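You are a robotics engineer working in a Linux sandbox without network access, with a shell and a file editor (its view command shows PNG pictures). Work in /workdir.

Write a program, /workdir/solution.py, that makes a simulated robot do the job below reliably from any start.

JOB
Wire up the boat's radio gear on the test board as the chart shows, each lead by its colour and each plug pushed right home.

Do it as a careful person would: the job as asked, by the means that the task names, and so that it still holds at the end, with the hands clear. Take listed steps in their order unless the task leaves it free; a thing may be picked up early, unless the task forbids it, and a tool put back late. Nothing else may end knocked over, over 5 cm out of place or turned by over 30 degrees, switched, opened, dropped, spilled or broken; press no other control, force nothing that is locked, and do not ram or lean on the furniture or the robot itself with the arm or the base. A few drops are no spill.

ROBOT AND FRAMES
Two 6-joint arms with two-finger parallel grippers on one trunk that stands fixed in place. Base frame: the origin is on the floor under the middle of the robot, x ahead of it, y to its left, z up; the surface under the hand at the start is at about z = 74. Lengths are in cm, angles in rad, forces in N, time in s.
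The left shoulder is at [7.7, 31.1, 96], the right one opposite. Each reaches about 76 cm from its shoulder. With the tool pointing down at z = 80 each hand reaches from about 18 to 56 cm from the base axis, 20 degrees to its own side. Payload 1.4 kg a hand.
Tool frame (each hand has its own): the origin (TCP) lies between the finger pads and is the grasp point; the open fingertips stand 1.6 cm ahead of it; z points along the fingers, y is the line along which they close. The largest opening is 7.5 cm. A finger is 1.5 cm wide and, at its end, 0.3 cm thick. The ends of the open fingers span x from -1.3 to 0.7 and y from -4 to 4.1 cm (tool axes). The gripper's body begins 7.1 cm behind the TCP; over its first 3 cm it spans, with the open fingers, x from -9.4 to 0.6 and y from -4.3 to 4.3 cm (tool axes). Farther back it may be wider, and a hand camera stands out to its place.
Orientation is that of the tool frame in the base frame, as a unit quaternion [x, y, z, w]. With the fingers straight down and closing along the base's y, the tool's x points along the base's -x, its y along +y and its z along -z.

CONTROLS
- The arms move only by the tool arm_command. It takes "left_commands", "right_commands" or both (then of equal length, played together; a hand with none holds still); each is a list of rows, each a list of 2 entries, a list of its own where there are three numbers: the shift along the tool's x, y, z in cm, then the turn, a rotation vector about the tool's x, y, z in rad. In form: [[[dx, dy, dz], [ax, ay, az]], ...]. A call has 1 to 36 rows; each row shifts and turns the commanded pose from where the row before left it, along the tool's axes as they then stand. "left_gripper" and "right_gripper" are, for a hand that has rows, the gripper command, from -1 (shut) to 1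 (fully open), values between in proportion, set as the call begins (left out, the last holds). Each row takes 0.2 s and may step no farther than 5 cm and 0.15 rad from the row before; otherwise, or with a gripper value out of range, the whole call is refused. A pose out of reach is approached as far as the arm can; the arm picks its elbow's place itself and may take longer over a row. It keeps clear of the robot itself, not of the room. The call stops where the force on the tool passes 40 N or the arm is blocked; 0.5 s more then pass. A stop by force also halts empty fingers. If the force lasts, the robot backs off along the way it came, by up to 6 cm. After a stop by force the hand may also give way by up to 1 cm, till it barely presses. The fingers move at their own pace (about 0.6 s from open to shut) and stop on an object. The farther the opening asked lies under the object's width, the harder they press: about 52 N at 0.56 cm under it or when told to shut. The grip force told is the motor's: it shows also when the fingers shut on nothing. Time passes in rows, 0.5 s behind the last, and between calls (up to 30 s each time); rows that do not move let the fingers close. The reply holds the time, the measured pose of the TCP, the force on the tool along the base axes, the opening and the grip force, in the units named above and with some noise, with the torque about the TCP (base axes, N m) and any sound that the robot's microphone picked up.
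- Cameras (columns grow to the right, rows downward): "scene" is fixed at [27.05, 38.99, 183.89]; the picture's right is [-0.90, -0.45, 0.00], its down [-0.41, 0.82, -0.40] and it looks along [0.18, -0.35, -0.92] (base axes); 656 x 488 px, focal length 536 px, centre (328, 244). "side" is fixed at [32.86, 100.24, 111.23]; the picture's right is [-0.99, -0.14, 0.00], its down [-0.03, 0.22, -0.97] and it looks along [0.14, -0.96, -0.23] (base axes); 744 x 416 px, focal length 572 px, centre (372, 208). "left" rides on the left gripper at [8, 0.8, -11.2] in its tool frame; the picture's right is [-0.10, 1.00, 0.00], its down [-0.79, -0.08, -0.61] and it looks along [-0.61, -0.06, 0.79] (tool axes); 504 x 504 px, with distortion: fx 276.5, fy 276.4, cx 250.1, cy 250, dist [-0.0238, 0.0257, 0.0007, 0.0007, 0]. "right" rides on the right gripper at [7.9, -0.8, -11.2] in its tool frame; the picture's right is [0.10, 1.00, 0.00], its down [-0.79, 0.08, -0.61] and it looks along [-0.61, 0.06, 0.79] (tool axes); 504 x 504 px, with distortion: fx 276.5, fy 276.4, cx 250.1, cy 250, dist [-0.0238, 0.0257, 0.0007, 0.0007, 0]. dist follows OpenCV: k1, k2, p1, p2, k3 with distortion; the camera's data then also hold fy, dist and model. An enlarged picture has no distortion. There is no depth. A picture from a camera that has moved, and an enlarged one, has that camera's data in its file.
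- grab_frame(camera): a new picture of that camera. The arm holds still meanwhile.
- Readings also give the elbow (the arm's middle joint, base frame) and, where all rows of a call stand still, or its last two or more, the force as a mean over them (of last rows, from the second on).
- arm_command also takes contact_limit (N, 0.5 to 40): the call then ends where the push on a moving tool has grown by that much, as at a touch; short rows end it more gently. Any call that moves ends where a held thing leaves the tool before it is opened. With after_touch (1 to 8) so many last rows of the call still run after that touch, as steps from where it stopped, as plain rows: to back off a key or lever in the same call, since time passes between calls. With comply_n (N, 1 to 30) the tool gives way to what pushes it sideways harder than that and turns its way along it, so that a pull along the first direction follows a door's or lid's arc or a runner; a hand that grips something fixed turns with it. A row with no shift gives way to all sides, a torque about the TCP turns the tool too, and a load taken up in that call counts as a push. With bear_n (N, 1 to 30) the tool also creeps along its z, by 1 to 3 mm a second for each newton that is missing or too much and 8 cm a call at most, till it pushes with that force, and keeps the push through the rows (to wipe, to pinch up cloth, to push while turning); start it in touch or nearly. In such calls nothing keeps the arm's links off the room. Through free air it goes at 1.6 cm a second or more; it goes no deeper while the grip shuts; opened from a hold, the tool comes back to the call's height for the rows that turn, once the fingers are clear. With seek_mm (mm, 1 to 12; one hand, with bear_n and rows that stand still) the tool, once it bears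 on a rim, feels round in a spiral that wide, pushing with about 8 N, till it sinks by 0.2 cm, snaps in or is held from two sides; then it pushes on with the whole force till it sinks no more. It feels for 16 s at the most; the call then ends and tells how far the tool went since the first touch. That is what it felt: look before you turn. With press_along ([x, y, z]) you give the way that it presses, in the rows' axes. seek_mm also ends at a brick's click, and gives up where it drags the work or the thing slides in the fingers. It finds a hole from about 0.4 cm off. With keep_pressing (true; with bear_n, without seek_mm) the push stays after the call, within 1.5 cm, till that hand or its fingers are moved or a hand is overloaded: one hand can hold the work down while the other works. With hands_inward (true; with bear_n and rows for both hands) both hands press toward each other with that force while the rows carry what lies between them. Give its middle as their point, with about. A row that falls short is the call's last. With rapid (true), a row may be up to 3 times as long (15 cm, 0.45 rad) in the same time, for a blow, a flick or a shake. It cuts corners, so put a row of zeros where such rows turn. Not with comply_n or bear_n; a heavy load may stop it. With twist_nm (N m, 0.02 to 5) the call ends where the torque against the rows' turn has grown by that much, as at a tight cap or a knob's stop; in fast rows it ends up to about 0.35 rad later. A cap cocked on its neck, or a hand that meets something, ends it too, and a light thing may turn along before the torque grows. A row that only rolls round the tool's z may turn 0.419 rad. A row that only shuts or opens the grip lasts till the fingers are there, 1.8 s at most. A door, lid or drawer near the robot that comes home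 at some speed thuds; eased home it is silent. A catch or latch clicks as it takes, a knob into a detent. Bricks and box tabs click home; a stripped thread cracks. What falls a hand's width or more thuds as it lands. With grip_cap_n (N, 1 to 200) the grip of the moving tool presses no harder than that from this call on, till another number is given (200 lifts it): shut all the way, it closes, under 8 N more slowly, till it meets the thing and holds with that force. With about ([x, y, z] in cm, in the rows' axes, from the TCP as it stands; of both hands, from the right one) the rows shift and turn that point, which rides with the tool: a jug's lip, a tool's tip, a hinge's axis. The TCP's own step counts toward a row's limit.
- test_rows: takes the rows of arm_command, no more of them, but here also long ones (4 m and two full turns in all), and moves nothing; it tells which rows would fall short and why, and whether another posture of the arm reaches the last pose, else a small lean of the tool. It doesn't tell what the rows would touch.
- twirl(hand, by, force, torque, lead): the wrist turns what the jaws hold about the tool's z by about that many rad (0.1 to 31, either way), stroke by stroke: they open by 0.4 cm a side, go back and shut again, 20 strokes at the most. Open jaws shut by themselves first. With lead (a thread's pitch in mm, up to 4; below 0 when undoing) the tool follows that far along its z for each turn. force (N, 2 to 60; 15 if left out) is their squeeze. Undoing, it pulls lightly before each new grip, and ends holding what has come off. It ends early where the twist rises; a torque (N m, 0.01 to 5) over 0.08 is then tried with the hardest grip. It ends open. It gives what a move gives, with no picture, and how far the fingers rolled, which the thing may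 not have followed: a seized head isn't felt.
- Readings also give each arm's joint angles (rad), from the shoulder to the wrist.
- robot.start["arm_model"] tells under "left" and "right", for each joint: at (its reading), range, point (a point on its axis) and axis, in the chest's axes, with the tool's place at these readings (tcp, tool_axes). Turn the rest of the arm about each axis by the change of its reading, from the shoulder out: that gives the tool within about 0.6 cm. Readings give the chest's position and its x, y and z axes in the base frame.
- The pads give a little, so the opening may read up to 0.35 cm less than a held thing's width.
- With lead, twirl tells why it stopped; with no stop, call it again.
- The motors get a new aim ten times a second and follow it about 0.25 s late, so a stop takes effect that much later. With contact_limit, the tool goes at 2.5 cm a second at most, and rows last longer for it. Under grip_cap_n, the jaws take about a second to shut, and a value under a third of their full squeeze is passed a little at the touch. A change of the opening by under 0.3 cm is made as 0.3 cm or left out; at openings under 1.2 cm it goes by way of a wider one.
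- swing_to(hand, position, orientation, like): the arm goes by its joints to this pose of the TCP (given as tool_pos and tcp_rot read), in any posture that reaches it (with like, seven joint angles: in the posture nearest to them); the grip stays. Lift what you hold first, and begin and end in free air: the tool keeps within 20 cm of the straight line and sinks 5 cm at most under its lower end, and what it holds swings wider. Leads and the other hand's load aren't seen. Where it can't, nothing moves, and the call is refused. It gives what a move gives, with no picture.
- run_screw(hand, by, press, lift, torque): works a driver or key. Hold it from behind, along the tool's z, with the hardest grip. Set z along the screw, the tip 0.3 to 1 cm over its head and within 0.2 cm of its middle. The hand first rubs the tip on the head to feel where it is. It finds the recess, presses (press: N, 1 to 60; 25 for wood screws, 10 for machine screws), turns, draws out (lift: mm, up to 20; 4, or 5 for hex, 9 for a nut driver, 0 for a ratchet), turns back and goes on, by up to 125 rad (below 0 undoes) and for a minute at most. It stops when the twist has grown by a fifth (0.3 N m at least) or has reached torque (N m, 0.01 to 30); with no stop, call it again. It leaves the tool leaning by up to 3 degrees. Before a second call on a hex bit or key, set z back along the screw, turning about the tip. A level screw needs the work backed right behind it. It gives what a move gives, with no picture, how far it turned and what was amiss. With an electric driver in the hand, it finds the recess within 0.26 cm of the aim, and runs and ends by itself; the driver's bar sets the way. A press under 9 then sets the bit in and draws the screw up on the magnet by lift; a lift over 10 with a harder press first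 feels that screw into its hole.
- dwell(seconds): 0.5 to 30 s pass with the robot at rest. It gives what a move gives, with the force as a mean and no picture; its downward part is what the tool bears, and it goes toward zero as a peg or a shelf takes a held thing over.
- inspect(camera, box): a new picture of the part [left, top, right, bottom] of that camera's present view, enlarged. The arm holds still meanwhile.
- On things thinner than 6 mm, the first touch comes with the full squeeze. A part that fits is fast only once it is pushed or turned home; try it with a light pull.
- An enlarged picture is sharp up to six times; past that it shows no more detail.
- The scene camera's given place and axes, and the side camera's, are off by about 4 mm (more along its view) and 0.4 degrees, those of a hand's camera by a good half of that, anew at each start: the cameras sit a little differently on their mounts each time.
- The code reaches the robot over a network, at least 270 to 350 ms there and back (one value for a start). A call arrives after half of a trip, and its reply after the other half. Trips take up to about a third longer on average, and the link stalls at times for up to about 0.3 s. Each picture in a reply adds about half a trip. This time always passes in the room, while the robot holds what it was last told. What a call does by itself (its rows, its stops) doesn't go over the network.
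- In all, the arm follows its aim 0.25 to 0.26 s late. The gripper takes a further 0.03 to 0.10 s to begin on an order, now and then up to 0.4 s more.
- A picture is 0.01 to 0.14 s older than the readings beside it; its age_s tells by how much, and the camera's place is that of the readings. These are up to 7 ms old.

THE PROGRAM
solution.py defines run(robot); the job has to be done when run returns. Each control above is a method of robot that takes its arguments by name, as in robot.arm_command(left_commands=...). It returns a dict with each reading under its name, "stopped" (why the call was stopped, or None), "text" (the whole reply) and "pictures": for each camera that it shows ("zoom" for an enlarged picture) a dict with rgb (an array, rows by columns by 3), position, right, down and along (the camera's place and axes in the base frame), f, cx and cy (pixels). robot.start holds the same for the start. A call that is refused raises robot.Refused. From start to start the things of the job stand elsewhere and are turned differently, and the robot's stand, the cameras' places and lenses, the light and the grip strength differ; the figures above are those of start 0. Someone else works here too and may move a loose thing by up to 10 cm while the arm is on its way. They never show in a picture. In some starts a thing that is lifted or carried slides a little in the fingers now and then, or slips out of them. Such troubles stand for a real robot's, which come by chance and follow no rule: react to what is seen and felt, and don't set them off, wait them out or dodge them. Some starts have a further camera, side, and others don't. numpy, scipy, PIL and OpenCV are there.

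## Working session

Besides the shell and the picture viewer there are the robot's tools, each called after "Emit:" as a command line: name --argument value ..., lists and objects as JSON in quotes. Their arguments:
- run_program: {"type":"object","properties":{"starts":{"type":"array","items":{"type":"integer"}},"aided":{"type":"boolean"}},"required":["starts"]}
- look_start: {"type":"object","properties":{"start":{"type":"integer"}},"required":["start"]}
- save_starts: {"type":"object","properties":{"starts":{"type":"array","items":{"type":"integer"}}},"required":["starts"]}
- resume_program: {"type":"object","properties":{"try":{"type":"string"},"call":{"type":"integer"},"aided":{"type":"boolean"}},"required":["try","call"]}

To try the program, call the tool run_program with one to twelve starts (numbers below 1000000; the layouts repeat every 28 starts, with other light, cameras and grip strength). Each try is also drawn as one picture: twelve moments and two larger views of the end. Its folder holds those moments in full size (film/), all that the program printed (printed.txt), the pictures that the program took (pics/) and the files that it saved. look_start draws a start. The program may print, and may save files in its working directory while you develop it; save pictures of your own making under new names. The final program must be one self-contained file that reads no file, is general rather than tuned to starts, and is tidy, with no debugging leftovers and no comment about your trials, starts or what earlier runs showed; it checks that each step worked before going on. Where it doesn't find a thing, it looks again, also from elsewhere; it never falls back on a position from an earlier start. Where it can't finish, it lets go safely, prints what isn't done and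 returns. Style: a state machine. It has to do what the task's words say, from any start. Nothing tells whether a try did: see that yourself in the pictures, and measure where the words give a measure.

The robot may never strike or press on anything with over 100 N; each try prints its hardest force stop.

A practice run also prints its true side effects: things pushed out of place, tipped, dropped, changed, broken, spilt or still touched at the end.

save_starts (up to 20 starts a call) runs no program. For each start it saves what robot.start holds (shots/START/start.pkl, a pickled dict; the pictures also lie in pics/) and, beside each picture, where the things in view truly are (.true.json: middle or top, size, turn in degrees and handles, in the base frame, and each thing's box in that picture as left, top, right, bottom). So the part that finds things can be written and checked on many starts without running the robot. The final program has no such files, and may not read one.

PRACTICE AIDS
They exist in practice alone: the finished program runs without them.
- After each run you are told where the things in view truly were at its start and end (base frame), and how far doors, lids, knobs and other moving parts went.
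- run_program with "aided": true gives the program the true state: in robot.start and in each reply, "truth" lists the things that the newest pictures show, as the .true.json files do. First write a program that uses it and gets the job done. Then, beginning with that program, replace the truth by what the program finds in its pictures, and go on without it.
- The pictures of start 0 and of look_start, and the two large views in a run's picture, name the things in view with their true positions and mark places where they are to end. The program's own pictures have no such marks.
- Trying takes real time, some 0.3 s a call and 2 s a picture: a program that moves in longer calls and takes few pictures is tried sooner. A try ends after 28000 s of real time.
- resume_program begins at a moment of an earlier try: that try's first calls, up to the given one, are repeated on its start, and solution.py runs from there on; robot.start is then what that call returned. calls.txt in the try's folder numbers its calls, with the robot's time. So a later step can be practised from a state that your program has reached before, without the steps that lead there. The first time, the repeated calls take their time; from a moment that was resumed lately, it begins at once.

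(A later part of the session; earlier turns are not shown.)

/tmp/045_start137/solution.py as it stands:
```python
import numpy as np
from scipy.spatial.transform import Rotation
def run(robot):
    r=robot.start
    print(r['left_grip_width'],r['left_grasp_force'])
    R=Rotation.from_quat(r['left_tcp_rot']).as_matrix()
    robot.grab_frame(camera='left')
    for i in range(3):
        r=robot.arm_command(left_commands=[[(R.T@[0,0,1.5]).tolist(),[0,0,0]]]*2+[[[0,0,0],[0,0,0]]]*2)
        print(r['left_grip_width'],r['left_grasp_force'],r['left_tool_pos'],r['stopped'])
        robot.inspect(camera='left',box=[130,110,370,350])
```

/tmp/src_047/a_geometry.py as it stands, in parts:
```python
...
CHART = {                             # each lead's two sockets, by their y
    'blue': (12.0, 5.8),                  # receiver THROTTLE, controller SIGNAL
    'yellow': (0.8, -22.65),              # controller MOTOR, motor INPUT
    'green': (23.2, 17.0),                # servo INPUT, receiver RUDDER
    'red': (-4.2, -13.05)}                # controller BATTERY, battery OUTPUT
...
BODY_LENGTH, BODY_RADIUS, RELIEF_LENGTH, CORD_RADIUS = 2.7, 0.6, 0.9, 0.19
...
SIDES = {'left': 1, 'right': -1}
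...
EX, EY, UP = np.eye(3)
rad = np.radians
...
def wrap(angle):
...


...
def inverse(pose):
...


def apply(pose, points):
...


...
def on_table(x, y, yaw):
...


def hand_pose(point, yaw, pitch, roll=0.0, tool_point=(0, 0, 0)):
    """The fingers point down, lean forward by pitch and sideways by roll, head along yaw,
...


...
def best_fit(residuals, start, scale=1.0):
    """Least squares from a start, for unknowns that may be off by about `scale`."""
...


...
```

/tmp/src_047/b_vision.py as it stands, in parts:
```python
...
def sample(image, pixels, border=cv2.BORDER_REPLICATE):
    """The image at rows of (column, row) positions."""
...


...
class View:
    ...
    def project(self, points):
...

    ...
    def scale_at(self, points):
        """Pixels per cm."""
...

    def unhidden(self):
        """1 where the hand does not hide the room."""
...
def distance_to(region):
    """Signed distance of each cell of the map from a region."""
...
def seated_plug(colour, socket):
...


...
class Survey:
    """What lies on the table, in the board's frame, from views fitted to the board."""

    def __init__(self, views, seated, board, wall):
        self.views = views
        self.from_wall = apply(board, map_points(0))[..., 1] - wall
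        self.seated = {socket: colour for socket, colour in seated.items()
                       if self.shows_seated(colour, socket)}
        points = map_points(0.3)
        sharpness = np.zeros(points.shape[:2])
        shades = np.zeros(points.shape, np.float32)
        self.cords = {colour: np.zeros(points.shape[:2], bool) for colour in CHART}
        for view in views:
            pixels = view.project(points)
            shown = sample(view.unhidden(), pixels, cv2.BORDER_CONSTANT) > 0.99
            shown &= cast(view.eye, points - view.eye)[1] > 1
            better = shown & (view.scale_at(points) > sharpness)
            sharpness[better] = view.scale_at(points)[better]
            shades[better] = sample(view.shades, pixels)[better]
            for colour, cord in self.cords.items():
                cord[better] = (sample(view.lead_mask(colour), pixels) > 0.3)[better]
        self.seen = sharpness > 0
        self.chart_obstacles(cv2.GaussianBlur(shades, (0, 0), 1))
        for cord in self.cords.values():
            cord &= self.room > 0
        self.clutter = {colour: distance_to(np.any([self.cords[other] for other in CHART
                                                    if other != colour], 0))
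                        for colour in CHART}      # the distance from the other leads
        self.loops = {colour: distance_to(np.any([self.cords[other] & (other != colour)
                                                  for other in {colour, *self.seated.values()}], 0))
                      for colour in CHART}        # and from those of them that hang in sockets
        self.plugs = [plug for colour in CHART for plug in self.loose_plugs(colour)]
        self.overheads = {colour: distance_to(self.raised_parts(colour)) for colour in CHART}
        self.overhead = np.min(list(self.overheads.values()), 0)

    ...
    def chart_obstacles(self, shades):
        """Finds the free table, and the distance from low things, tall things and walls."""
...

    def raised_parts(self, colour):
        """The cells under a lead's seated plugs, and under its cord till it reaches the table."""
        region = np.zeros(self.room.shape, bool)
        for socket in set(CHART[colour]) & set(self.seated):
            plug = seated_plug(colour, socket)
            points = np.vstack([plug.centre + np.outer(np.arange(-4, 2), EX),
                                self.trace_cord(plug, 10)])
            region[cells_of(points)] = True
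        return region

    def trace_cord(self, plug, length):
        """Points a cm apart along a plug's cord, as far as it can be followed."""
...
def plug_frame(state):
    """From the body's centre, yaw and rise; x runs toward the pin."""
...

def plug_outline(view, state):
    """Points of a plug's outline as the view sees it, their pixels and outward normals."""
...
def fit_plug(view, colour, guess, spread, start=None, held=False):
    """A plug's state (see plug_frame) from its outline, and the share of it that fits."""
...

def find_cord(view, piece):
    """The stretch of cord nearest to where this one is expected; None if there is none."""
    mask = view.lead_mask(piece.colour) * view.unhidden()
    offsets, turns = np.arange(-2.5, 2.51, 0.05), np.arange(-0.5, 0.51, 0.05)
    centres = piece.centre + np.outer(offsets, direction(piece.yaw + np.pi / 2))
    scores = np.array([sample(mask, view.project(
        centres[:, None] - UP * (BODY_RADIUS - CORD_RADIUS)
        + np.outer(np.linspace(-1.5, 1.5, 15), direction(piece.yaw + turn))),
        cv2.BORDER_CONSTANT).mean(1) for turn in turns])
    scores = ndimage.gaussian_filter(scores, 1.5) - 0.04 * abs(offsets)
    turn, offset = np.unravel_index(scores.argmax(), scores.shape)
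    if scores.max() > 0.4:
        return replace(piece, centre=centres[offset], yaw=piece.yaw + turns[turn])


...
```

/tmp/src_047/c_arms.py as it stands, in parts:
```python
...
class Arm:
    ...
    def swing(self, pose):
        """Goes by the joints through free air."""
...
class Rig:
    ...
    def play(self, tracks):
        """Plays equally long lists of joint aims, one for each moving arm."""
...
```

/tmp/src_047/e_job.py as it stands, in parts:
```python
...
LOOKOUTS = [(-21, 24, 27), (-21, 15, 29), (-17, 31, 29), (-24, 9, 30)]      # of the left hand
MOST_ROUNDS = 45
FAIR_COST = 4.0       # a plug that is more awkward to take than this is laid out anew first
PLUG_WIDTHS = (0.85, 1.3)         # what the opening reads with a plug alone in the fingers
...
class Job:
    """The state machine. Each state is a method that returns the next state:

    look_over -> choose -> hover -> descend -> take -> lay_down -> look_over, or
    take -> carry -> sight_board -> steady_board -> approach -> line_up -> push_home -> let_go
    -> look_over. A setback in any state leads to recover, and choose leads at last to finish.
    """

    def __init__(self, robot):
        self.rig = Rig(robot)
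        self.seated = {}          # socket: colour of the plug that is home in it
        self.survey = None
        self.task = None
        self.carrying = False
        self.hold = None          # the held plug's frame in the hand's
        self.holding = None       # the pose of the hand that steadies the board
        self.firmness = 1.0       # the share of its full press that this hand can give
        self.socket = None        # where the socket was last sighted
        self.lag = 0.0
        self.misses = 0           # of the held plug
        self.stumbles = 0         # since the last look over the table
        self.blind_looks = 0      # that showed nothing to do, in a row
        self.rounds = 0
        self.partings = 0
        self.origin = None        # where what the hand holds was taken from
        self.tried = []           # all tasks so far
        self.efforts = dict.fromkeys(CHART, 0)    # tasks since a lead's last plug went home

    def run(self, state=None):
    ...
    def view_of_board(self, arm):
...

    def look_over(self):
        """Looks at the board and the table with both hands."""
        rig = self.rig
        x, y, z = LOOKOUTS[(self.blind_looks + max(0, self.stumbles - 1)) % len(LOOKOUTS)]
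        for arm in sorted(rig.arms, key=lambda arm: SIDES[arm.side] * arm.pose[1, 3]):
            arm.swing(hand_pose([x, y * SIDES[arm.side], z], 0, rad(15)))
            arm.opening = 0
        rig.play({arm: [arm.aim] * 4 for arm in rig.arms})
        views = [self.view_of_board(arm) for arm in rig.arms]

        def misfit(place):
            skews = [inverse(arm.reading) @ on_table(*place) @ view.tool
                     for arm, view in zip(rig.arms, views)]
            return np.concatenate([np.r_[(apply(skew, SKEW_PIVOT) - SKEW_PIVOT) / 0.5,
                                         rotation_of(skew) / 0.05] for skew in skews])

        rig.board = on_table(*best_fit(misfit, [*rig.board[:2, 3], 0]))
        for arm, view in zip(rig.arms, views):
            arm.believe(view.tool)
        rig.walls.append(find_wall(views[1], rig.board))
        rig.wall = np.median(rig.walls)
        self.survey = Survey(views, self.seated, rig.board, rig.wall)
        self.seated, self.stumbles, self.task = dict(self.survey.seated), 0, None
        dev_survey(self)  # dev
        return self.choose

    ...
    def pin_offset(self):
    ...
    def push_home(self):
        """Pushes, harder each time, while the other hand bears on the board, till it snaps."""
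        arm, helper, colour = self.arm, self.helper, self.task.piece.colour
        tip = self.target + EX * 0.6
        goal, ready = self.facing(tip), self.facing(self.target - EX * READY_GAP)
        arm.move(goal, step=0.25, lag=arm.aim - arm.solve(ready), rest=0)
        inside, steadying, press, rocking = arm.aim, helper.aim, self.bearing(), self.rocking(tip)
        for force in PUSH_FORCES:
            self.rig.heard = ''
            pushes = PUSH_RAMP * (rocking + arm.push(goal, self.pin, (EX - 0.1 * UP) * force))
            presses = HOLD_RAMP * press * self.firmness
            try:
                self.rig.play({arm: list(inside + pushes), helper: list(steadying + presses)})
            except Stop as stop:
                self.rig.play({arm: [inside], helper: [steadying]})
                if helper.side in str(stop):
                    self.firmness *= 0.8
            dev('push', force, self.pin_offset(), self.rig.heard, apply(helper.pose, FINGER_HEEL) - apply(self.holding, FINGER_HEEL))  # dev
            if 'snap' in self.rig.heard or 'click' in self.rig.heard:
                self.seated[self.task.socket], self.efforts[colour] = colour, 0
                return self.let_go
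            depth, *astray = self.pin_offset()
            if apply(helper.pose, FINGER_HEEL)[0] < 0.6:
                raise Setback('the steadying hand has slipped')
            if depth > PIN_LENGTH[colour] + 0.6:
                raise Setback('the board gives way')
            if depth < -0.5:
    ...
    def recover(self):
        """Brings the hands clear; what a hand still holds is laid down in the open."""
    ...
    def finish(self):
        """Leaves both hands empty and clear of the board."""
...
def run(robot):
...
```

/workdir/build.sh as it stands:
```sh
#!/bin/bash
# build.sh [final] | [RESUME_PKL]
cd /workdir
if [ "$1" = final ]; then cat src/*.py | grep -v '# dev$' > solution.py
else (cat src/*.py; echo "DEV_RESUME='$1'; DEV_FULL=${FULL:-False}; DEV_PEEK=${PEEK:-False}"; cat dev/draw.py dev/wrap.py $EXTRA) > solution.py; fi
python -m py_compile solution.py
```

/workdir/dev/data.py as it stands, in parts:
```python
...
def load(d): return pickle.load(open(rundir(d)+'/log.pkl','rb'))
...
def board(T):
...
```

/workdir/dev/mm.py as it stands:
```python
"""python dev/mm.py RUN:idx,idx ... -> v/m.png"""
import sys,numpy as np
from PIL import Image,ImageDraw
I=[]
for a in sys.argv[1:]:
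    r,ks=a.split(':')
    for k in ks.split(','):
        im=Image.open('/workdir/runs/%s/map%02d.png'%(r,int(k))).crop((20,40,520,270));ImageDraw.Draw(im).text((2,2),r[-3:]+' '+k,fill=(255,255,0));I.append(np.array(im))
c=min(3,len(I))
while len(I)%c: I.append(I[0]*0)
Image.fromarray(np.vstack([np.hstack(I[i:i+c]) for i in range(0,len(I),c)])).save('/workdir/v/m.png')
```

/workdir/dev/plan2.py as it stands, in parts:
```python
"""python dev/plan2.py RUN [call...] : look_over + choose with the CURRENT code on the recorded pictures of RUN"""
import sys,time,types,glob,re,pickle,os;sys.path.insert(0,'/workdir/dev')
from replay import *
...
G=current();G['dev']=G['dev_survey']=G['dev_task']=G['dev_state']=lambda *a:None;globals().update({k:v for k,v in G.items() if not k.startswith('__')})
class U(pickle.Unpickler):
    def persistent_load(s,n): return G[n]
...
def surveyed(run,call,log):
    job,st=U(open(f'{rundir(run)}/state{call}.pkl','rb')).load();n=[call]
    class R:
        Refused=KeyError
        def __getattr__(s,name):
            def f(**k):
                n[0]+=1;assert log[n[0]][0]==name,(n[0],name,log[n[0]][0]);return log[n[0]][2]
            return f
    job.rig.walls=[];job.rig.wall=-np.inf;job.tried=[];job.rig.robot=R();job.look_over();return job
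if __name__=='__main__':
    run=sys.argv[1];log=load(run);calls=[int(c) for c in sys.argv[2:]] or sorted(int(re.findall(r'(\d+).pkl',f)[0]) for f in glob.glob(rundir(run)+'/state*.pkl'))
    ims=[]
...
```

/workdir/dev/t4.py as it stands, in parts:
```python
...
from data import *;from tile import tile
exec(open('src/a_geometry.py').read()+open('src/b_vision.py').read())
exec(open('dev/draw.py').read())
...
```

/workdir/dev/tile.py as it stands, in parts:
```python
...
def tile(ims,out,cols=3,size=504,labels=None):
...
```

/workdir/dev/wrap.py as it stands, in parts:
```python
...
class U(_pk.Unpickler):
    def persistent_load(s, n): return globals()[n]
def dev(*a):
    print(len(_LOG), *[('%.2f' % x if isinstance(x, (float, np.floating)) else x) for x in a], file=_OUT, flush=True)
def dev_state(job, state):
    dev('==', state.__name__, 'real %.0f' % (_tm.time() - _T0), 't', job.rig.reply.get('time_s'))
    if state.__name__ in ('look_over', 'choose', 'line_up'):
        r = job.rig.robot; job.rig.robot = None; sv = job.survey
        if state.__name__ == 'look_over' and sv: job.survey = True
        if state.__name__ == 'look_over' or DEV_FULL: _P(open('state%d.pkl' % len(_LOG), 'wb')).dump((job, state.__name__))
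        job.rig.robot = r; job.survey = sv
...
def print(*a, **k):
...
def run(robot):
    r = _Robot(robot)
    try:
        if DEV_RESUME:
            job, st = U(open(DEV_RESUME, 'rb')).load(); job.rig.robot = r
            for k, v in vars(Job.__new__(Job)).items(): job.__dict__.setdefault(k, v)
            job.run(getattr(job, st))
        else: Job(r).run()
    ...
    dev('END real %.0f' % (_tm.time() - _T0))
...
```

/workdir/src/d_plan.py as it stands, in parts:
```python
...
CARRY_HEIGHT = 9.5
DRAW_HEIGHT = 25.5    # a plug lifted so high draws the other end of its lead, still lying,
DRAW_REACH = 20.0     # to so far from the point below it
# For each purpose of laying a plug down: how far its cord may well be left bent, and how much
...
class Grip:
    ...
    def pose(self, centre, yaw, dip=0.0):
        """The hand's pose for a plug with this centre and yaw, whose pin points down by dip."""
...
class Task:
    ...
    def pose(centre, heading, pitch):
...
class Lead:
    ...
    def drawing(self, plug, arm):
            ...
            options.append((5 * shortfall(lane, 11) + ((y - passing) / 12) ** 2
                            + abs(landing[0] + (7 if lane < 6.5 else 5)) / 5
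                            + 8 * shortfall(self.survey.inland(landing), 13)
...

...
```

Emit:
run_program --starts '[7,21,12,26,153,154,171,172]'

```text
start 7: the program ran to its end; ended at 131 s after 73 calls; force stops 0; side effects: none; picture: runs/049_start7/film.png
truly, at the start (base frame, cm): green lead middle [51.5, 22.6, 74.2]; green plug middle [33.3, 21.1, 74.6], turned 95.0 degrees; green plug middle [69.8, 24.0, 74.6], turned -85.0 degrees; blue lead middle [39.5, -3.4, 74.2]; blue plug middle [40.4, 14.9, 74.6], turned -3.0 degrees; blue plug middle [38.6, -21.7, 74.6], turned 177.0 degrees; yellow lead middle [32.7, -8.2, 74.2]; yellow plug middle [36.1, 12.1, 74.6], turned -9.0 degrees; yellow plug middle [29.4, -28.5, 74.6], turned 171.0 degrees; red lead middle [47.8, -36.9, 74.2]; red plug middle [30.0, -34.1, 74.6], turned 81.0 degrees; red plug middle [65.7, -39.9, 74.6], turned -99.0 degrees; scrap tray middle [33.5, 36.0, 75.4], turned -90.0 degrees; motor clamp middle [31.8, 52.0, 74.5], turned -95.0 degrees; thumb nut middle [37.3, 52.0, 74.8], turned 0.0 degrees; launch hull middle [47.0, 50.0, 79.0], turned -90.0 degrees
truly, at the end (base frame, cm): green lead middle [41.1, 6.8, 74.6]; green plug middle [37.2, -9.4, 74.7], turned 137.0 degrees; green plug middle [41.5, 24.6, 74.6], turned -10.0 degrees; blue lead middle [39.5, -3.4, 74.2]; blue plug middle [40.4, 14.9, 74.6], turned -3.0 degrees; blue plug middle [38.6, -21.7, 74.6], turned 177.0 degrees; yellow lead middle [32.7, -8.2, 74.2]; yellow plug middle [36.1, 12.1, 74.6], turned -9.0 degrees; yellow plug middle [29.4, -28.5, 74.6], turned 171.0 degrees; red lead middle [32.8, -23.8, 74.3]; red plug middle [29.7, -6.0, 74.6], turned 26.0 degrees;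 red plug middle [36.2, -41.6, 74.6], turned -165.0 degrees; scrap tray middle [33.5, 36.0, 75.4], turned -90.0 degrees; radio test board middle [49.9, -8.0, 80.2], turned -91.0 degrees
Not done: blue (2 not home), yellow (2 not home), green (2 not home), red (2 not home)

start 21: the program ran to its end; ended at 128 s after 71 calls; force stops 0; side effects: none; picture: runs/049_start21/film.png
truly, at the start (base frame, cm): green lead middle [48.0, 25.9, 74.2]; green plug middle [29.7, 26.3, 74.6], turned 89.0 degrees; green plug middle [66.3, 25.4, 74.6], turned -91.0 degrees; blue lead middle [37.8, -3.1, 74.2]; blue plug middle [36.6, 15.1, 74.6], turned 4.0 degrees; blue plug middle [39.0, -21.4, 74.6], turned -176.0 degrees; yellow lead middle [29.2, -7.5, 74.2]; yellow plug middle [29.9, 13.1, 74.6], turned -2.0 degrees; yellow plug middle [28.5, -28.0, 74.6], turned 178.0 degrees; red lead middle [53.9, -33.7, 74.2]; red plug middle [35.9, -35.5, 74.6], turned 96.0 degrees; red plug middle [71.8, -31.7, 74.6], turned -84.0 degrees; radio test board middle [50.2, -7.7, 80.3], turned -97.0 degrees; scrap tray middle [33.5, 36.0, 75.4], turned -90.0 degrees
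truly, at the end (base frame, cm): green lead middle [39.7, 8.6, 74.4]; green plug middle [32.5, -8.0, 74.7], turned 152.0 degrees; green plug middle [46.9, 25.2, 74.6], turned -28.0 degrees; blue lead middle [37.8, -3.1, 74.2]; blue plug middle [36.6, 15.1, 74.6], turned 4.0 degrees; blue plug middle [39.0, -21.4, 74.6], turned -176.0 degrees; yellow lead middle [29.2, -7.5, 74.2]; yellow plug middle [29.9, 13.1, 74.6], turned -2.0 degrees; yellow plug middle [28.5, -28.0, 74.6], turned 178.0 degrees; red lead middle [37.1, -22.2, 74.5]; red plug middle [36.1, -4.7, 74.6], turned 30.0 degrees; red plug middle [41.0, -39.6, 74.6], turned -157.0 degrees; scrap tray middle [33.5, 36.0, 75.4], turned -90.0 degrees; launch hull middle [47.0, 50.0, 79.0], turned -90.0 degrees; motor clamp middle [31.8, 52.0, 74.5], turned -95.0 degrees; radio test board middle [48.4, -7.7, 80.2], turned -101.0 degrees
Not done: blue (2 not home), yellow (2 not home), green (2 not home), red (2 not home)

start 12: the program ran to its end; ended at 132 s after 72 calls; force stops 0; side effects: none; picture: runs/049_start12/film.png
truly, at the start (base frame, cm): green lead middle [54.6, 21.3, 74.2]; green plug middle [36.6, 24.4, 74.6], turned 80.0 degrees; green plug middle [72.7, 18.3, 74.6], turned -100.0 degrees; blue lead middle [37.7, -5.4, 74.2]; blue plug middle [38.2, 12.9, 74.6], turned -1.0 degrees; blue plug middle [37.3, -23.7, 74.6], turned 179.0 degrees; yellow lead middle [31.9, -5.2, 74.2]; yellow plug middle [32.8, 15.4, 74.6], turned -2.0 degrees; yellow plug middle [31.1, -25.7, 74.6], turned 178.0 degrees; red lead middle [50.6, -39.9, 74.2]; red plug middle [32.7, -37.6, 74.6], turned 82.0 degrees; red plug middle [68.5, -42.5, 74.6], turned -98.0 degrees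; radio test board middle [50.5, -8.1, 80.2], turned -98.0 degrees; scrap tray middle [33.5, 36.0, 75.4], turned -90.0 degrees
truly, at the end (base frame, cm): green lead middle [39.4, 1.5, 74.7]; green plug middle [30.1, -12.9, 74.9], turned 129.0 degrees; green plug middle [43.8, 19.0, 74.6], turned -13.0 degrees; blue lead middle [38.0, -4.9, 74.2]; blue plug middle [38.2, 13.4, 74.6], turned -2.0 degrees; blue plug middle [37.3, -23.2, 74.6], turned 177.0 degrees; yellow lead middle [31.9, -5.2, 74.2]; yellow plug middle [32.8, 15.4, 74.6], turned -2.0 degrees; yellow plug middle [31.1, -25.7, 74.6], turned 178.0 degrees; red lead middle [41.1, -25.3, 74.3]; red plug middle [37.6, -8.0, 74.6], turned 40.0 degrees; red plug middle [40.5, -43.4, 74.6], turned 178.0 degrees; scrap tray middle [33.5, 36.0, 75.4], turned -90.0 degrees; radio test board middle [50.5, -8.1, 80.2], turned -98.0 degrees; launch hull middle [47.0, 50.0, 79.0], turned -90.0 degrees; motor clamp middle [31.8, 52.0, 74.5], turned -95.0 degrees
Not done: blue (2 not home), yellow (2 not home), green (2 not home), red (2 not home)

start 26: the program ran to its end; ended at 118 s after 70 calls; force stops 0; side effects: none; picture: runs/049_start26/film.png
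truly, at the start (base frame, cm): green lead middle [60.6, 20.9, 74.2]; green plug middle [42.5, 23.1, 74.6], turned 83.0 degrees; blue lead middle [41.1, -14.1, 74.2]; blue plug middle [41.9, 4.2, 74.6], turned -2.0 degrees; blue plug middle [40.4, -32.4, 74.6], turned 178.0 degrees; yellow lead middle [30.7, -8.5, 74.2]; yellow plug middle [33.6, 11.9, 74.6], turned -8.0 degrees; yellow plug middle [28.0, -28.9, 74.6], turned 172.0 degrees; red lead middle [47.4, -44.9, 74.2]; red plug middle [29.5, -42.6, 74.6], turned 82.0 degrees; red plug middle [65.3, -47.4, 74.6], turned -98.0 degrees; radio test board middle [51.0, -11.6, 80.2], turned -91.0 degrees; scrap tray middle [33.5, 31.0, 75.4], turned -90.0 degrees
truly, at the end (base frame, cm): green lead middle [44.1, 2.8, 74.3]; green plug middle [36.6, -2.9, 74.7], turned 50.0 degrees; green plug middle [45.0, 20.0, 74.6], turned -1.0 degrees; blue lead middle [41.1, -14.1, 74.2]; blue plug middle [41.9, 4.2, 74.6], turned -2.0 degrees; blue plug middle [40.4, -32.4, 74.6], turned 178.0 degrees; yellow lead middle [30.7, -8.5, 74.2]; yellow plug middle [33.6, 11.9, 74.6], turned -8.0 degrees; yellow plug middle [28.0, -28.9, 74.6], turned 172.0 degrees; red lead middle [38.5, -25.6, 74.8]; red plug middle [34.9, -7.9, 74.6], turned 174.0 degrees; red plug middle [44.3, -42.7, 74.6], turned 26.0 degrees; scrap tray middle [33.5, 31.0, 75.4], turned -90.0 degrees; radio test board middle [51.0, -11.6, 80.2], turned -91.0 degrees; launch hull middle [47.0, 45.0, 79.0], turned -90.0 degrees; motor clamp middle [31.8, 47.0, 74.5], turned -95.0 degrees
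Not done: blue (2 not home), yellow (2 not home), green (2 not home), red (2 not home)

start 153: the program ran to its end; ended at 125 s after 74 calls; force stops 0; side effects: none; picture: runs/049_start153/film.png
truly, at the start (base frame, cm): green lead middle [53.4, 33.9, 74.2]; green plug middle [35.3, 36.3, 74.6], turned 82.0 degrees; green plug middle [71.5, 31.4, 74.6], turned -98.0 degrees; blue lead middle [46.6, 0.5, 74.2]; blue plug middle [48.3, 18.7, 74.6], turned -5.0 degrees; blue plug middle [44.9, -17.7, 74.6], turned 175.0 degrees; yellow lead middle [37.6, 7.7, 74.2]; yellow plug middle [38.5, 28.2, 74.6], turned -3.0 degrees; yellow plug middle [36.7, -12.9, 74.6], turned 177.0 degrees; red lead middle [61.8, -30.1, 74.2]; red plug middle [43.9, -27.6, 74.6], turned 82.0 degrees; red plug middle [79.7, -32.7, 74.6], turned -98.0 degrees; radio test board middle [58.5, 3.9, 80.2], turned -94.0 degrees; scrap tray middle [38.5, 46.0, 75.4], turned -90.0 degrees
truly, at the end (base frame, cm): green lead middle [42.9, 17.0, 74.3]; green plug middle [35.8, 0.4, 74.6], turned 152.0 degrees; green plug middle [48.1, 34.5, 74.6], turned -15.0 degrees; blue lead middle [46.6, 0.5, 74.2]; blue plug middle [48.3, 18.7, 74.6], turned -5.0 degrees; blue plug middle [44.9, -17.7, 74.6], turned 175.0 degrees; yellow lead middle [37.6, 7.7, 74.2]; yellow plug middle [38.5, 28.2, 74.6], turned -3.0 degrees; yellow plug middle [36.6, -12.9, 74.6], turned 177.0 degrees; red lead middle [46.8, -16.1, 74.4]; red plug middle [42.7, 1.4, 74.6], turned 28.0 degrees; red plug middle [49.9, -34.0, 74.6], turned -168.0 degrees; scrap tray middle [38.5, 46.0, 75.4], turned -90.0 degrees; launch hull middle [52.0, 60.0, 79.0], turned -90.0 degrees; radio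 test board middle [58.5, 3.9, 80.2], turned -94.0 degrees; motor clamp middle [36.8, 62.0, 74.5], turned -95.0 degrees
Not done: blue (2 not home), yellow (2 not home), green (2 not home), red (2 not home)

start 154: the program ran to its end; ended at 145 s after 71 calls; force stops 0; side effects: none; picture: runs/049_start154/film.png
truly, at the start (base frame, cm): green lead middle [55.0, 13.8, 74.2]; green plug middle [36.7, 13.8, 74.6], turned 90.0 degrees; green plug middle [73.3, 13.7, 74.6], turned -90.0 degrees; blue lead middle [42.5, -11.9, 74.2]; blue plug middle [42.8, 6.4, 74.6], turned -1.0 degrees; blue plug middle [42.3, -30.2, 74.6], turned 179.0 degrees; yellow lead middle [37.9, -20.8, 74.2]; yellow plug middle [39.7, -0.4, 74.6], turned -5.0 degrees; yellow plug middle [36.1, -41.3, 74.6], turned 175.0 degrees; red lead middle [58.9, -49.9, 74.2]; red plug middle [41.4, -54.4, 74.6], turned 104.0 degrees; red plug middle [76.4, -45.6, 74.6], turned -76.0 degrees; scrap tray middle [38.5, 26.0, 75.4], turned -90.0 degrees; radio test board middle [55.4, -13.8, 80.2], turned -101.0 degrees
truly, at the end (base frame, cm): green lead middle [50.2, -0.6, 74.3]; green plug middle [45.0, -5.5, 74.6], turned 19.0 degrees; green plug middle [51.5, 16.8, 74.6], turned -2.0 degrees; blue lead middle [42.5, -11.9, 74.2]; blue plug middle [42.8, 6.4, 74.6], turned -1.0 degrees; blue plug middle [42.3, -30.2, 74.6], turned 179.0 degrees; yellow lead middle [37.9, -20.8, 74.2]; yellow plug middle [39.7, -0.4, 74.6], turned -5.0 degrees; yellow plug middle [36.0, -41.3, 74.6], turned 175.0 degrees; red lead middle [40.5, -27.0, 74.3]; red plug middle [37.5, -9.3, 74.7], turned 11.0 degrees; red plug middle [45.7, -44.3, 74.6], turned -156.0 degrees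; scrap tray middle [38.5, 26.0, 75.4], turned -90.0 degrees; launch hull middle [52.0, 40.0, 79.0], turned -90.0 degrees; motor clamp middle [36.8, 42.0, 74.5], turned -95.0 degrees; thumb nut middle [42.3, 42.0, 74.8], turned 0.0 degrees
Not done: blue (2 not home), yellow (2 not home), green (2 not home), red (2 not home)

start 171: the program ran to its end; ended at 116 s after 70 calls; force stops 0; side effects: none; picture: runs/049_start171/film.png
truly, at the start (base frame, cm): green lead middle [57.5, 28.6, 74.2]; green plug middle [39.4, 25.9, 74.6], turned 98.0 degrees; green plug middle [75.6, 31.2, 74.6], turned -82.0 degrees; blue lead middle [45.4, -6.4, 74.2]; blue plug middle [45.2, 11.9, 74.6], turned 1.0 degrees; blue plug middle [45.6, -24.7, 74.6], turned -179.0 degrees; yellow lead middle [40.3, -1.7, 74.2]; yellow plug middle [40.9, 18.8, 74.6], turned -2.0 degrees; yellow plug middle [39.8, -22.3, 74.6], turned 178.0 degrees; red lead middle [58.7, -31.5, 74.2]; red plug middle [41.5, -36.9, 74.6], turned 107.0 degrees; red plug middle [76.0, -26.2, 74.6], turned -73.0 degrees; scrap tray middle [38.5, 41.0, 75.4], turned -90.0 degrees; motor clamp middle [36.8, 57.0, 74.5], turned -95.0 degrees; thumb nut middle [42.3, 57.0, 74.8], turned 0.0 degrees; radio test board middle [54.7, -3.3, 80.2], turned -88.0 degrees
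truly, at the end (base frame, cm): green lead middle [40.1, 12.7, 74.5]; green plug middle [35.5, -4.1, 74.9], turned 147.0 degrees; green plug middle [42.4, 30.7, 74.6], turned -11.0 degrees; blue lead middle [45.4, -6.4, 74.2]; blue plug middle [45.2, 11.9, 74.6], turned 1.0 degrees; blue plug middle [45.6, -24.7, 74.6], turned -179.0 degrees; yellow lead middle [40.3, -1.7, 74.2]; yellow plug middle [40.9, 18.8, 74.6], turned -2.0 degrees; yellow plug middle [39.7, -22.3, 74.6], turned 178.0 degrees; red lead middle [42.8, -20.0, 74.3]; red plug middle [37.8, -2.8, 74.6], turned 21.0 degrees; red plug middle [50.2, -36.5, 74.6], turned -150.0 degrees; scrap tray middle [38.5, 41.0, 75.4], turned -90.0 degrees; radio test board middle [54.7, -3.3, 80.2], turned -88.0 degrees
Not done: blue (2 not home), yellow (2 not home), green (2 not home), red (2 not home)

start 172: the program ran to its end; ended at 129 s after 73 calls; force stops 0; side effects: none; picture: runs/049_start172/film.png
truly, at the start (base frame, cm): green lead middle [53.8, 19.8, 74.2]; green plug middle [35.5, 20.0, 74.6], turned 89.0 degrees; green plug middle [72.1, 19.5, 74.6], turned -91.0 degrees; blue lead middle [37.2, -9.4, 74.2]; blue plug middle [37.9, 8.9, 74.6], turned -2.0 degrees; blue plug middle [36.6, -27.7, 74.6], turned 178.0 degrees; yellow lead middle [31.3, -16.0, 74.2]; yellow plug middle [31.8, 4.6, 74.6], turned -1.0 degrees; yellow plug middle [31.0, -36.5, 74.6], turned 179.0 degrees; red lead middle [53.8, -36.6, 74.2]; red plug middle [35.8, -35.8, 74.6], turned 88.0 degrees; radio test board middle [52.4, -10.2, 80.3], turned -89.0 degrees; scrap tray middle [33.5, 31.0, 75.4], turned -90.0 degrees; wiring chart middle [69.7, -4.7, 87.3], turned -89.0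 degrees
truly, at the end (base frame, cm): green lead middle [40.1, 3.2, 74.4]; green plug middle [30.4, -11.5, 74.8], turned 133.0 degrees; green plug middle [46.4, 20.2, 74.6], turned -19.0 degrees; blue lead middle [37.2, -9.4, 74.2]; blue plug middle [37.8, 8.9, 74.6], turned -2.0 degrees; blue plug middle [36.6, -27.7, 74.6], turned 178.0 degrees; yellow lead middle [31.5, -16.3, 74.2]; yellow plug middle [31.7, 4.3, 74.6], turned 0.0 degrees; yellow plug middle [30.9, -36.8, 74.6], turned 178.0 degrees; red lead middle [39.9, -28.6, 74.5]; red plug middle [42.0, -11.7, 74.6], turned -163.0 degrees; red plug middle [45.3, -43.8, 74.6], turned 40.0 degrees; scrap tray middle [33.5, 31.0, 75.4], turned -90.0 degrees; radio test board middle [50.7, -10.5, 80.2], turned -93.0 degrees; motor clamp middle [31.8, 47.0, 74.5], turned -95.0 degrees; launch hull middle [47.0, 45.0, 79.0], turned -90.0 degrees
Not done: blue (2 not home), yellow (2 not home), green (2 not home), red (2 not home)
```

```bash
cd /workdir; python dev/landings.py '049*'; grep -E ' (!!|STOPPED|heard|REFUSED) ' runs/049*/dev.txt | grep -v 'Not done' | cut -c1-200; python dev/mm.py 049_start26:1,2 049_start172:1 049_start154:2 049_start21:2 049_start12:2
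```

```text
t12 r P(-6,-33) spot(-10,-2,144) slack 5 bend 46 -> (-7,-2,132) (0,-36,-78) moved (6,-3)
t12 g P(-7,31) spot(-16,-8,-132) slack -3 bend -29 -> (-14,-8,-132) (-6,26,84) moved (1,-5)
153 r P(-7,-38) spot(-12,-5,120) slack 3 bend 22 -> (-10,-4,120) (-1,-38,-72) moved (6,-0)
153 g P(-7,30) spot(-19,-4,-120) slack 1 bend -11 -> (-17,-5,-114) (-8,30,78) moved (-1,-0)
154 r P(-4,-30) spot(-16,1,120) slack 4 bend 9 -> (-13,1,114) (1,-32,-54) moved (5,-2)
154 g P(-7,28) spot(-6,6,132) slack 15 bend -141 -> (-7,6,120) (-4,29,96) moved (3,1)
171 r P(-5,-35) spot(-13,-1,108) slack 1 bend 5 -> (-12,1,102) (-1,-33,-60) moved (4,2)
171 g P(-7,32) spot(-16,1,-132) slack 4 bend -26 -> (-14,-0,-132) (-6,34,72) moved (1,2)
172 r P(-5,-35) spot(-6,-2,96) slack 4 bend 4 -> (-4,-2,102) (1,-34,-48) moved (6,1)
172 g P(-7,31) spot(-17,-4,-132) slack 0 bend -26 -> (-15,-2,-132) (-1,31,72) moved (6,-0)
t21 r P(-6,-31) spot(-12,1,156) slack 4 bend 56 -> (-8,1,126) (4,-33,-54) moved (10,-2)
t21 g P(-7,31) spot(-12,-2,-108) slack 3 bend -10 -> (-10,-3,-108) (-3,32,66) moved (4,1)
t26 r P(-7,-30) spot(-12,2,108) slack 4 bend 10 -> (-11,3,90) (-1,-31,-66) moved (6,-1)
t26 g P(-7,32) spot(-9,8,156) slack 12 bend -110 -> (-9,8,138) (-2,31,84) moved (5,-1)
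rt7 r P(-7,-31) spot(-16,1,120) slack 4 bend 14 -> (-15,1,114) (-9,-34,-72) moved (-2,-3)
rt7 g P(-7,32) spot(-9,-2,-132) slack 2 bend -39 -> (-7,-1,-138) (-4,32,78) moved (3,0)
```

View /workdir/v/m.png

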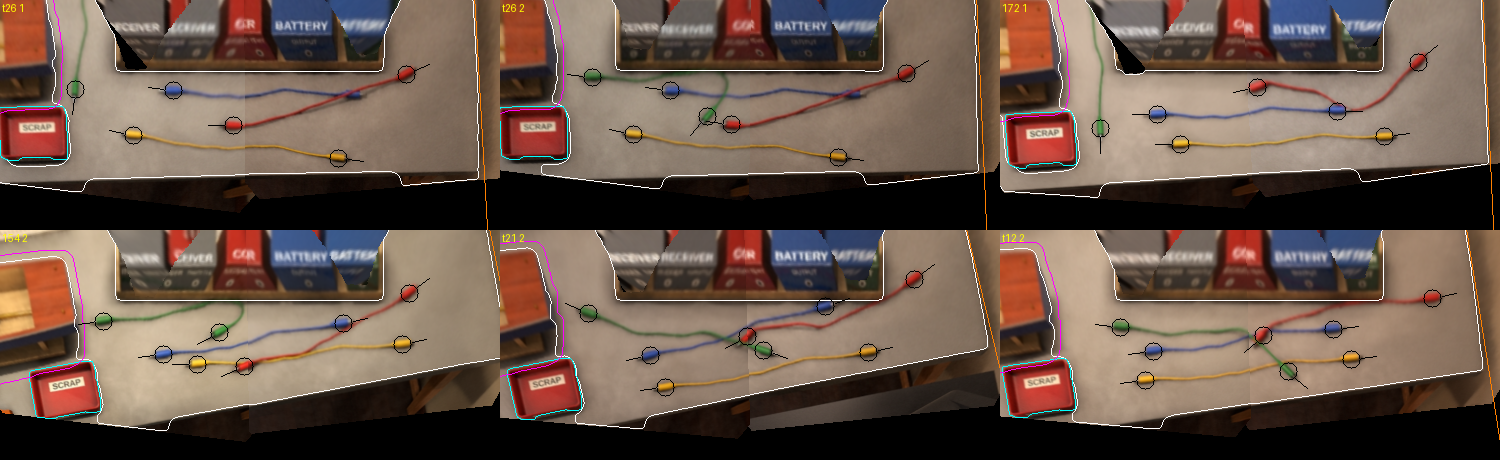

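```bash
cd /workdir; python - <<'E'
def sub(f,a,b):
    s=open(f).read(); assert s.count(a)==1,(f,a,s.count(a)); open(f,'w').write(s.replace(a,b))
P='src/d_plan.py';V='src/b_vision.py';J='src/e_job.py'
sub(P,'DRAW_HEIGHT = 25.5 ','DRAW_HEIGHT = 26.5 ')
sub(P,'DRAW_REACH = 20.0 ','DRAW_REACH = 21.0 ')
sub(P,'abs(landing[0] + (7 if lane < 6.5 else 5)) / 5','abs(landing[0] + (7 if lane < 6.5 else 5)) / 5')
# backdrop + caution
sub(V,'''    """What lies on the table, in the board's frame, from views fitted to the board."""

    def __init__(self, views, seated, board, wall):
        self.views = views
''','''    """What lies on the table, in the board's frame, from views fitted to the board. Where they
    show nothing, the obstacles are those of the earlier survey. The cord of a seated plug is
    taken to hang in the air for `span` cm."""

    def __init__(self, views, seated, board, wall, earlier, span):
        self.views = views
''')
sub(V,'''        shades = np.zeros(points.shape, np.float32)
''','''        self.shades = earlier.shades.copy() if earlier else np.zeros(points.shape, np.float32)
''')
sub(V,"            shades[better] = sample(","            self.shades[better] = sample(")
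sub(V,'''        self.seen = sharpness > 0
        self.chart_obstacles(cv2.GaussianBlur(shades, (0, 0), 1))
''','''        self.seen = self.shades.any(-1)
        self.chart_obstacles(cv2.GaussianBlur(self.shades, (0, 0), 1))
''')
sub(V,"distance_to(self.raised_parts(colour)) for","distance_to(self.raised_parts(colour, span)) for")
sub(V,"def raised_parts(self, colour):","def raised_parts(self, colour, span):")
sub(V,"self.trace_cord(plug, 10)])","self.trace_cord(plug, span)])")
sub(V,'''def find_cord(view, piece):''','''def displacement(view, plug):
    """How far the view shows a plug's nose from where it should be; infinite if it shows none."""
    wanted = np.r_[plug.centre, plug.yaw, 0]
    state, share = fit_plug(view, plug.colour, wanted, np.array([1, 1, 1, 0.3, 0.3]))
    noses = [view.project(apply(plug_frame(pose), EX * BODY_LENGTH / 2)) for pose in (state, wanted)]
    dev('seat', plug.centre[1], share, state - wanted, np.linalg.norm(noses[0] - noses[1]) / view.scale_at(plug.centre))  # dev
    if share < 0.3:
        return np.inf
    return np.linalg.norm(noses[0] - noses[1]) / view.scale_at(plug.centre)


def find_cord(view, piece):''')
sub(J,'''        self.survey = Survey(views, self.seated, rig.board, rig.wall)
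''','''        span = RAISED_SPANS[min(self.blind_looks, len(RAISED_SPANS) - 1)]
        self.survey = Survey(views, self.seated, rig.board, rig.wall, self.survey, span)
''')
sub(J,'''MOST_ROUNDS = 45
''','''RAISED_SPANS = (10, 10, 7, 7, 4)      # of a seated plug's cord that the hands keep away from; less
#                                       with each look that shows nothing to do
MOST_DISPLACEMENT = 0.4               # of a plug that is home, as the pictures show it
MOST_ROUNDS = 45
''')
sub(J,'''        rig = self.rig
        x, y, z = LOOKOUTS''','''        rig = self.rig
        if 'pop' in rig.heard:
            return self.check_plugs
        x, y, z = LOOKOUTS''')
sub(J,'''        for arm in sorted(rig.arms, key=lambda arm: SIDES[arm.side] * arm.pose[1, 3]):
            arm.swing(hand_pose([x, y * SIDES[arm.side], z], 0, rad(15)))
            arm.opening = 0
        rig.play({arm: [arm.aim] * 4 for arm in rig.arms})
        views = [self.view_of_board(arm) for arm in rig.arms]
''','''        views = self.views_from(place, 0, rad(15))
''')
sub(J,"        x, y, z = LOOKOUTS[","        place = LOOKOUTS[")
sub(J,'''    def look_over(self):
''','''    def views_from(self, place, yaw, pitch):
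        """The board as the left hand sees it from this pose, and the right from the mirrored."""
        arms = self.rig.arms
        for arm in sorted(arms, key=lambda arm: SIDES[arm.side] * arm.pose[1, 3]):
            sign = SIDES[arm.side]
            arm.swing(hand_pose(np.multiply(place, [1, sign, 1]), yaw * sign, pitch))
            arm.opening = 0
        self.rig.play({arm: [arm.aim] * 4 for arm in arms})
        return [self.view_of_board(arm) for arm in arms]

    def check_plugs(self):
        """Looks from both sides whether the seated plugs are still home. For each that was heard
        to come out, one view that shows it displaced is enough; else both have to."""
        pops, self.rig.heard, self.task = self.rig.heard.count('pop'), '', None
        views = self.views_from((-21, 17, 27), rad(-20), rad(28))
        shifts = {socket: [displacement(view, seated_plug(colour, socket)) for view in views]
                  for socket, colour in self.seated.items()}
        for rank, socket in enumerate(sorted(shifts, key=lambda socket: -sum(shifts[socket]))):
            if (max if rank < pops else min)(shifts[socket]) > MOST_DISPLACEMENT:
                print(f'check_plugs: a {self.seated.pop(socket)} plug has come out')
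        return self.finish if len(self.seated) == 2 * len(CHART) else self.look_over

    def look_over(self):
''')
sub(J,'''        def misfit(place):
            skews = [inverse(arm.reading) @ on_table(*place) @ view.tool''','''        def misfit(board):
            skews = [inverse(arm.reading) @ on_table(*board) @ view.tool''')
sub(J,'''            self.rig.heard = ''
            pushes =''','''            earlier = len(self.rig.heard)
            pushes =''')
sub(J,'''            if 'snap' in self.rig.heard or 'click' in self.rig.heard:''','''            if any(sound in self.rig.heard[earlier:] for sound in ('snap', 'click')):''')
sub(J,"self.pin_offset(), self.rig.heard, apply","self.pin_offset(), self.rig.heard[earlier:], apply")
sub(J,'''        self.holding = None
        return self.look_over

    # ---''','''        self.holding = None
        return self.check_plugs if len(self.seated) == 2 * len(CHART) else self.look_over

    # ---''')
sub(J,'''    -> look_over. A setback in any state leads to recover, and choose leads at last to finish.
''','''    -> look_over. A setback in any state leads to recover. After the last plug, or the sound of
    one coming out, check_plugs leads to finish or to look_over.
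''')
W='dev/wrap.py'
sub(W,"if state.__name__ == 'look_over' and sv: job.survey = True","if state.__name__ == 'look_over' and sv: job.survey = _Stub(); job.survey.shades = sv.shades.astype(np.float16)")
sub(W,"def dev(*a):","class _Stub: pass\ndef dev(*a):")
sub(W,"            job.run(getattr(job, st))","""            if job.survey is True: job.survey = _Stub(); job.survey.shades = np.zeros((280, 540, 3))
            if job.survey: job.survey.shades = job.survey.shades.astype(np.float32)
            job.rig.heard += globals().get('DEV_HEARD', '')
            job.run(getattr(job, st))""")
sub('dev/plan2.py',"    job.rig.walls=[];","""    if job.survey is True: job.survey=_Stub();job.survey.shades=np.zeros((280,540,3))
    if job.survey: job.survey.shades=job.survey.shades.astype(np.float32)
    job.rig.heard='';job.rig.walls=[];""")
sub('dev/plan2.py',"class U(pickle.Unpickler):","class _Stub: pass\nG['_Stub']=_Stub\nclass U(pickle.Unpickler):")
E
grep -n "seen" src/*.py dev/draw.py | head; ls runs/047_start172/state*.pkl | tr '\n' ' '; echo "DEV_HEARD='pop'" > /tmp/x_pop.py; sed -n 368,376p runs/047_start172/calls.txt | cut -c1-100
```

```text
src/b_vision.py:358:        self.seen = self.shades.any(-1)
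src/b_vision.py:387:        bulky = without_thin_parts(self.seen & ~plain, 1.5)
src/b_vision.py:390:        parts, _ = ndimage.label(without_thin_parts(self.seen & ~bulky & (self.from_wall > 0), 1.2))
runs/047_start172/state0.pkl runs/047_start172/state116.pkl runs/047_start172/state151.pkl runs/047_start172/state193.pkl runs/047_start172/state21.pkl runs/047_start172/state227.pkl runs/047_start172/state259.pkl runs/047_start172/state304.pkl runs/047_start172/state338.pkl runs/047_start172/state373.pkl runs/047_start172/state408.pkl runs/047_start172/state441.pkl runs/047_start172/state58.pkl runs/047_start172/state91.pkl 368 763.0 s arm_command
369 764.4 s arm_command
370 765.9 s arm_command
371 769.0 s arm_command
372 770.8 s arm_command
373 773.3 s arm_command
374 775.1 s swing_to
375 776.7 s swing_to
376 778.5 s arm_command
```

```bash
cd /workdir; EXTRA=/tmp/x_pop.py ./build.sh /workdir/runs/047_start172/state373.pkl; cat > /tmp/seat1.py <<'E'
import sys;sys.path.insert(0,'/workdir/dev')
from plan2 import *
from plan2 import G
for d in sorted(glob.glob('/workdir/runs/047*')):
    run=d.split('/')[-1];log=load(run)
    c=max(int(re.findall(r'(\d+).pkl',f)[0]) for f in glob.glob(d+'/state*.pkl'))
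    try: job=surveyed(run,c,log)
    except Exception as e: print(run,'skip',repr(e));continue
    out=run[-3:]
    for v in job.survey.views:
        out+=' |'
        for so in sorted(job.seated,reverse=True):
            p=seated_plug(job.seated[so],so);px=v.project(p.centre+np.outer([-1.5,0,1.5],EX))
            if sample(v.unhidden(),px[None],cv2.BORDER_CONSTANT).min()>.99:
                R=[];G['dev']=lambda *a:R.append(a)
                displacement(v,p);out+=' %.0f:%.2f(%.1f)'%(so,R[0][-1],R[0][2]);G['dev']=lambda *a:None
    print(out,flush=True);del log
E
python /tmp/seat1.py
```

```text
153 | 17:0.11(0.8) 12:0.07(0.8) 6:0.14(0.8) 1:0.18(0.8) | 12:0.63(0.7) 6:0.47(0.7) 1:0.22(0.8)
154 | 17:0.08(0.8) 12:0.03(0.8) 6:0.08(0.9) 1:0.17(0.8) -4:0.37(0.9) -13:0.40(0.8) | 17:0.77(0.6) 12:0.58(0.7) 6:0.46(0.8) 1:0.25(0.8) -4:0.25(0.7) -13:0.07(0.9) -23:0.13(1.0)
155 | 17:0.07(0.7) 12:0.07(0.9) 6:0.11(0.9) 1:0.03(0.8) -4:0.16(0.8) -13:0.13(0.9) | 12:0.42(0.8) 6:0.29(0.8) 1:0.21(0.8) -4:0.29(0.6) -13:0.17(0.8) -23:0.11(0.8)
156 | 23:0.31(0.8) 17:0.16(0.8) 12:0.03(0.9) 6:0.08(0.9) 1:0.16(0.8) -4:0.24(0.8) -23:0.45(0.9) | 23:0.67(0.9) 17:0.72(0.7) 12:0.30(0.8) 6:0.20(0.9) 1:0.40(1.0) -23:0.25(0.9)
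159 | 23:0.25(0.9) 17:0.14(0.8) 12:0.10(0.9) 6:0.12(0.8) 1:0.09(0.8) -4:0.27(0.9) -13:0.45(0.8) | 17:1.33(0.8) 12:0.72(0.7) 6:0.44(0.8) 1:0.25(0.8) -4:0.35(0.7) -13:0.20(0.8) -23:0.12(1.0)
161 | 17:0.03(0.9) 12:0.07(0.8) 6:0.11(0.9) 1:0.17(0.9) -4:0.37(0.8) -13:0.42(0.9) | 17:0.68(0.6) 12:0.54(0.7) 6:0.37(0.8) 1:0.18(0.8) -4:0.23(0.7) -13:0.04(0.8)
164 | 23:0.18(0.8) 17:0.12(0.8) 12:0.23(0.9) 6:0.16(0.9) 1:0.14(0.8) -4:0.39(0.9) -13:0.40(0.9) | 12:0.62(0.8) 6:0.44(0.9) 1:0.29(0.7) -4:0.37(0.8) -13:0.14(0.9) -23:0.12(0.8)
167 | 17:0.08(0.8) 12:0.02(0.9) 6:0.04(0.8) 1:0.15(0.9) -4:0.29(0.9) -13:0.42(0.8) | 17:0.89(0.6) 12:0.61(0.7) 6:0.36(0.8) 1:0.19(0.9) -4:0.19(0.8) -13:0.08(0.8) -23:0.12(1.0)
169 | 17:0.14(0.8) 12:0.05(0.8) 6:0.11(0.9) 1:0.14(0.9) -4:0.32(0.8) -13:0.32(0.8) | 12:0.72(0.7) 6:0.46(0.8) 1:0.30(0.9) -4:0.36(0.7) -13:0.16(0.8)
171 | 23:0.30(0.8) 17:0.18(0.7) 12:0.05(0.8) 1:0.19(0.9) -23:0.45(1.0) | 23:0.65(0.8) 17:0.36(0.8) 12:0.25(0.9) 6:0.24(0.9) 1:0.06(0.9) -23:0.24(0.9)
172 | 17:0.07(0.7) 12:0.08(0.9) 6:0.09(0.8) 1:0.15(0.9) -4:0.28(0.9) -13:0.41(0.7) | 12:0.47(0.6) 6:0.33(0.7) 1:0.27(0.9) -4:0.24(0.8) -13:0.14(0.8)
174 | 23:0.12(0.8) 17:0.09(0.8) 12:0.01(0.9) 6:0.11(0.8) 1:0.11(0.9) -4:0.26(0.8) -13:0.36(0.8) | 12:0.65(0.7) 6:0.43(0.8) 1:0.30(0.8) -4:0.34(0.7) -13:0.15(0.8)
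```

```bash
cd /workdir; cat > /tmp/seat2.py <<'E'
import sys;sys.path.insert(0,'/workdir/dev')
from plan2 import *
from plan2 import G
from tile import tile
ims=[]
for d in sorted(glob.glob('/workdir/runs/047*'))[4:8]:
    run=d.split('/')[-1];log=load(run)
    c=max(int(re.findall(r'(\d+).pkl',f)[0]) for f in glob.glob(d+'/state*.pkl'))
    job=surveyed(run,c,log)
    for so in (12.0,5.8,0.8,-4.2,-13.05):
        p=seated_plug(job.seated[so],so);w=np.r_[p.centre,0,0];F=[]
        for v in job.survey.views:
            st,sh=fit_plug(v,p.colour,w,np.array([1,1,1,.3,.3]));F.append(v.project(apply(plug_frame(st),[EX*1.35,-EX*1.35])))
            if run.endswith('159') and so in(12.0,0.8,-13.05):
                px=v.project(p.centre).astype(int);im=cv2.resize(v.rgb[max(0,px[1]-25):px[1]+25,max(0,px[0]-25):px[0]+25],None,fx=8,fy=8,interpolation=cv2.INTER_CUBIC).clip(0,255).astype(np.uint8)
                o=np.array([max(0,px[0]-25),max(0,px[1]-25)])
                for s,col in((w,(255,255,255)),(st,(255,0,255))):
                    for q in plug_outline(v,s)[1]: cv2.circle(im,tuple(((q-o+.5)*8).astype(int).tolist()),1,col,-1)
                ims.append(im)
        X=[best_fit(lambda x:np.concatenate([v.project(x)-f[k] for v,f in zip(job.survey.views,F)]),p.centre)-(p.centre+EX*1.35*(1-2*k)) for k in(0,1)]
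        print(run[-3:],so,'nose',X[0],'tail',X[1])
    del log
tile(ims,'/workdir/v/t.png',3,size=400)
E
python /tmp/seat2.py
```

```text
159 12.0 nose [-0.38  0.2   0.19] tail [-0.39  0.15 -0.1 ]
159 5.8 nose [-0.3   0.14  0.15] tail [-0.21  0.1  -0.05]
159 0.8 nose [-0.15  0.09  0.17] tail [-0.2   0.06  0.01]
159 -4.2 nose [-0.39  0.04  0.22] tail [-0.39  0.03  0.05]
159 -13.05 nose [-0.36  0.    0.28] tail [-0.41 -0.05  0.19]
161 12.0 nose [-0.34  0.09  0.27] tail [-0.25  0.02  0.07]
161 5.8 nose [-0.28  0.06  0.26] tail [-0.1   0.05  0.13]
161 0.8 nose [-0.2  -0.    0.21] tail [-0.2  -0.1   0.08]
161 -4.2 nose [-0.39 -0.01  0.27] tail [-0.19 -0.04  0.05]
161 -13.05 nose [-0.25 -0.05  0.26] tail [-0.08  0.03  0.17]
164 12.0 nose [-0.43  0.11  0.2 ] tail [-0.07  0.04  0.05]
164 5.8 nose [-0.37  0.07  0.2 ] tail [-0.08 -0.02  0.08]
164 0.8 nose [-0.23  0.07  0.24] tail [-0.26 -0.07  0.11]
164 -4.2 nose [-0.49  0.04  0.29] tail [-0.29  0.01  0.27]
164 -13.05 nose [-0.33  0.    0.23] tail [-0.17 -0.    0.11]
167 12.0 nose [-0.33  0.15  0.28] tail [-0.27  0.07  0.03]
167 5.8 nose [-0.24  0.1   0.22] tail [-0.24  0.03  0.06]
167 0.8 nose [-0.11  0.03  0.23] tail [-0.11 -0.05  0.19]
167 -4.2 nose [-0.27 -0.    0.27] tail [-0.28 -0.01  0.06]
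167 -13.05 nose [-0.24 -0.02  0.3 ] tail [-0.23 -0.1   0.11]
```

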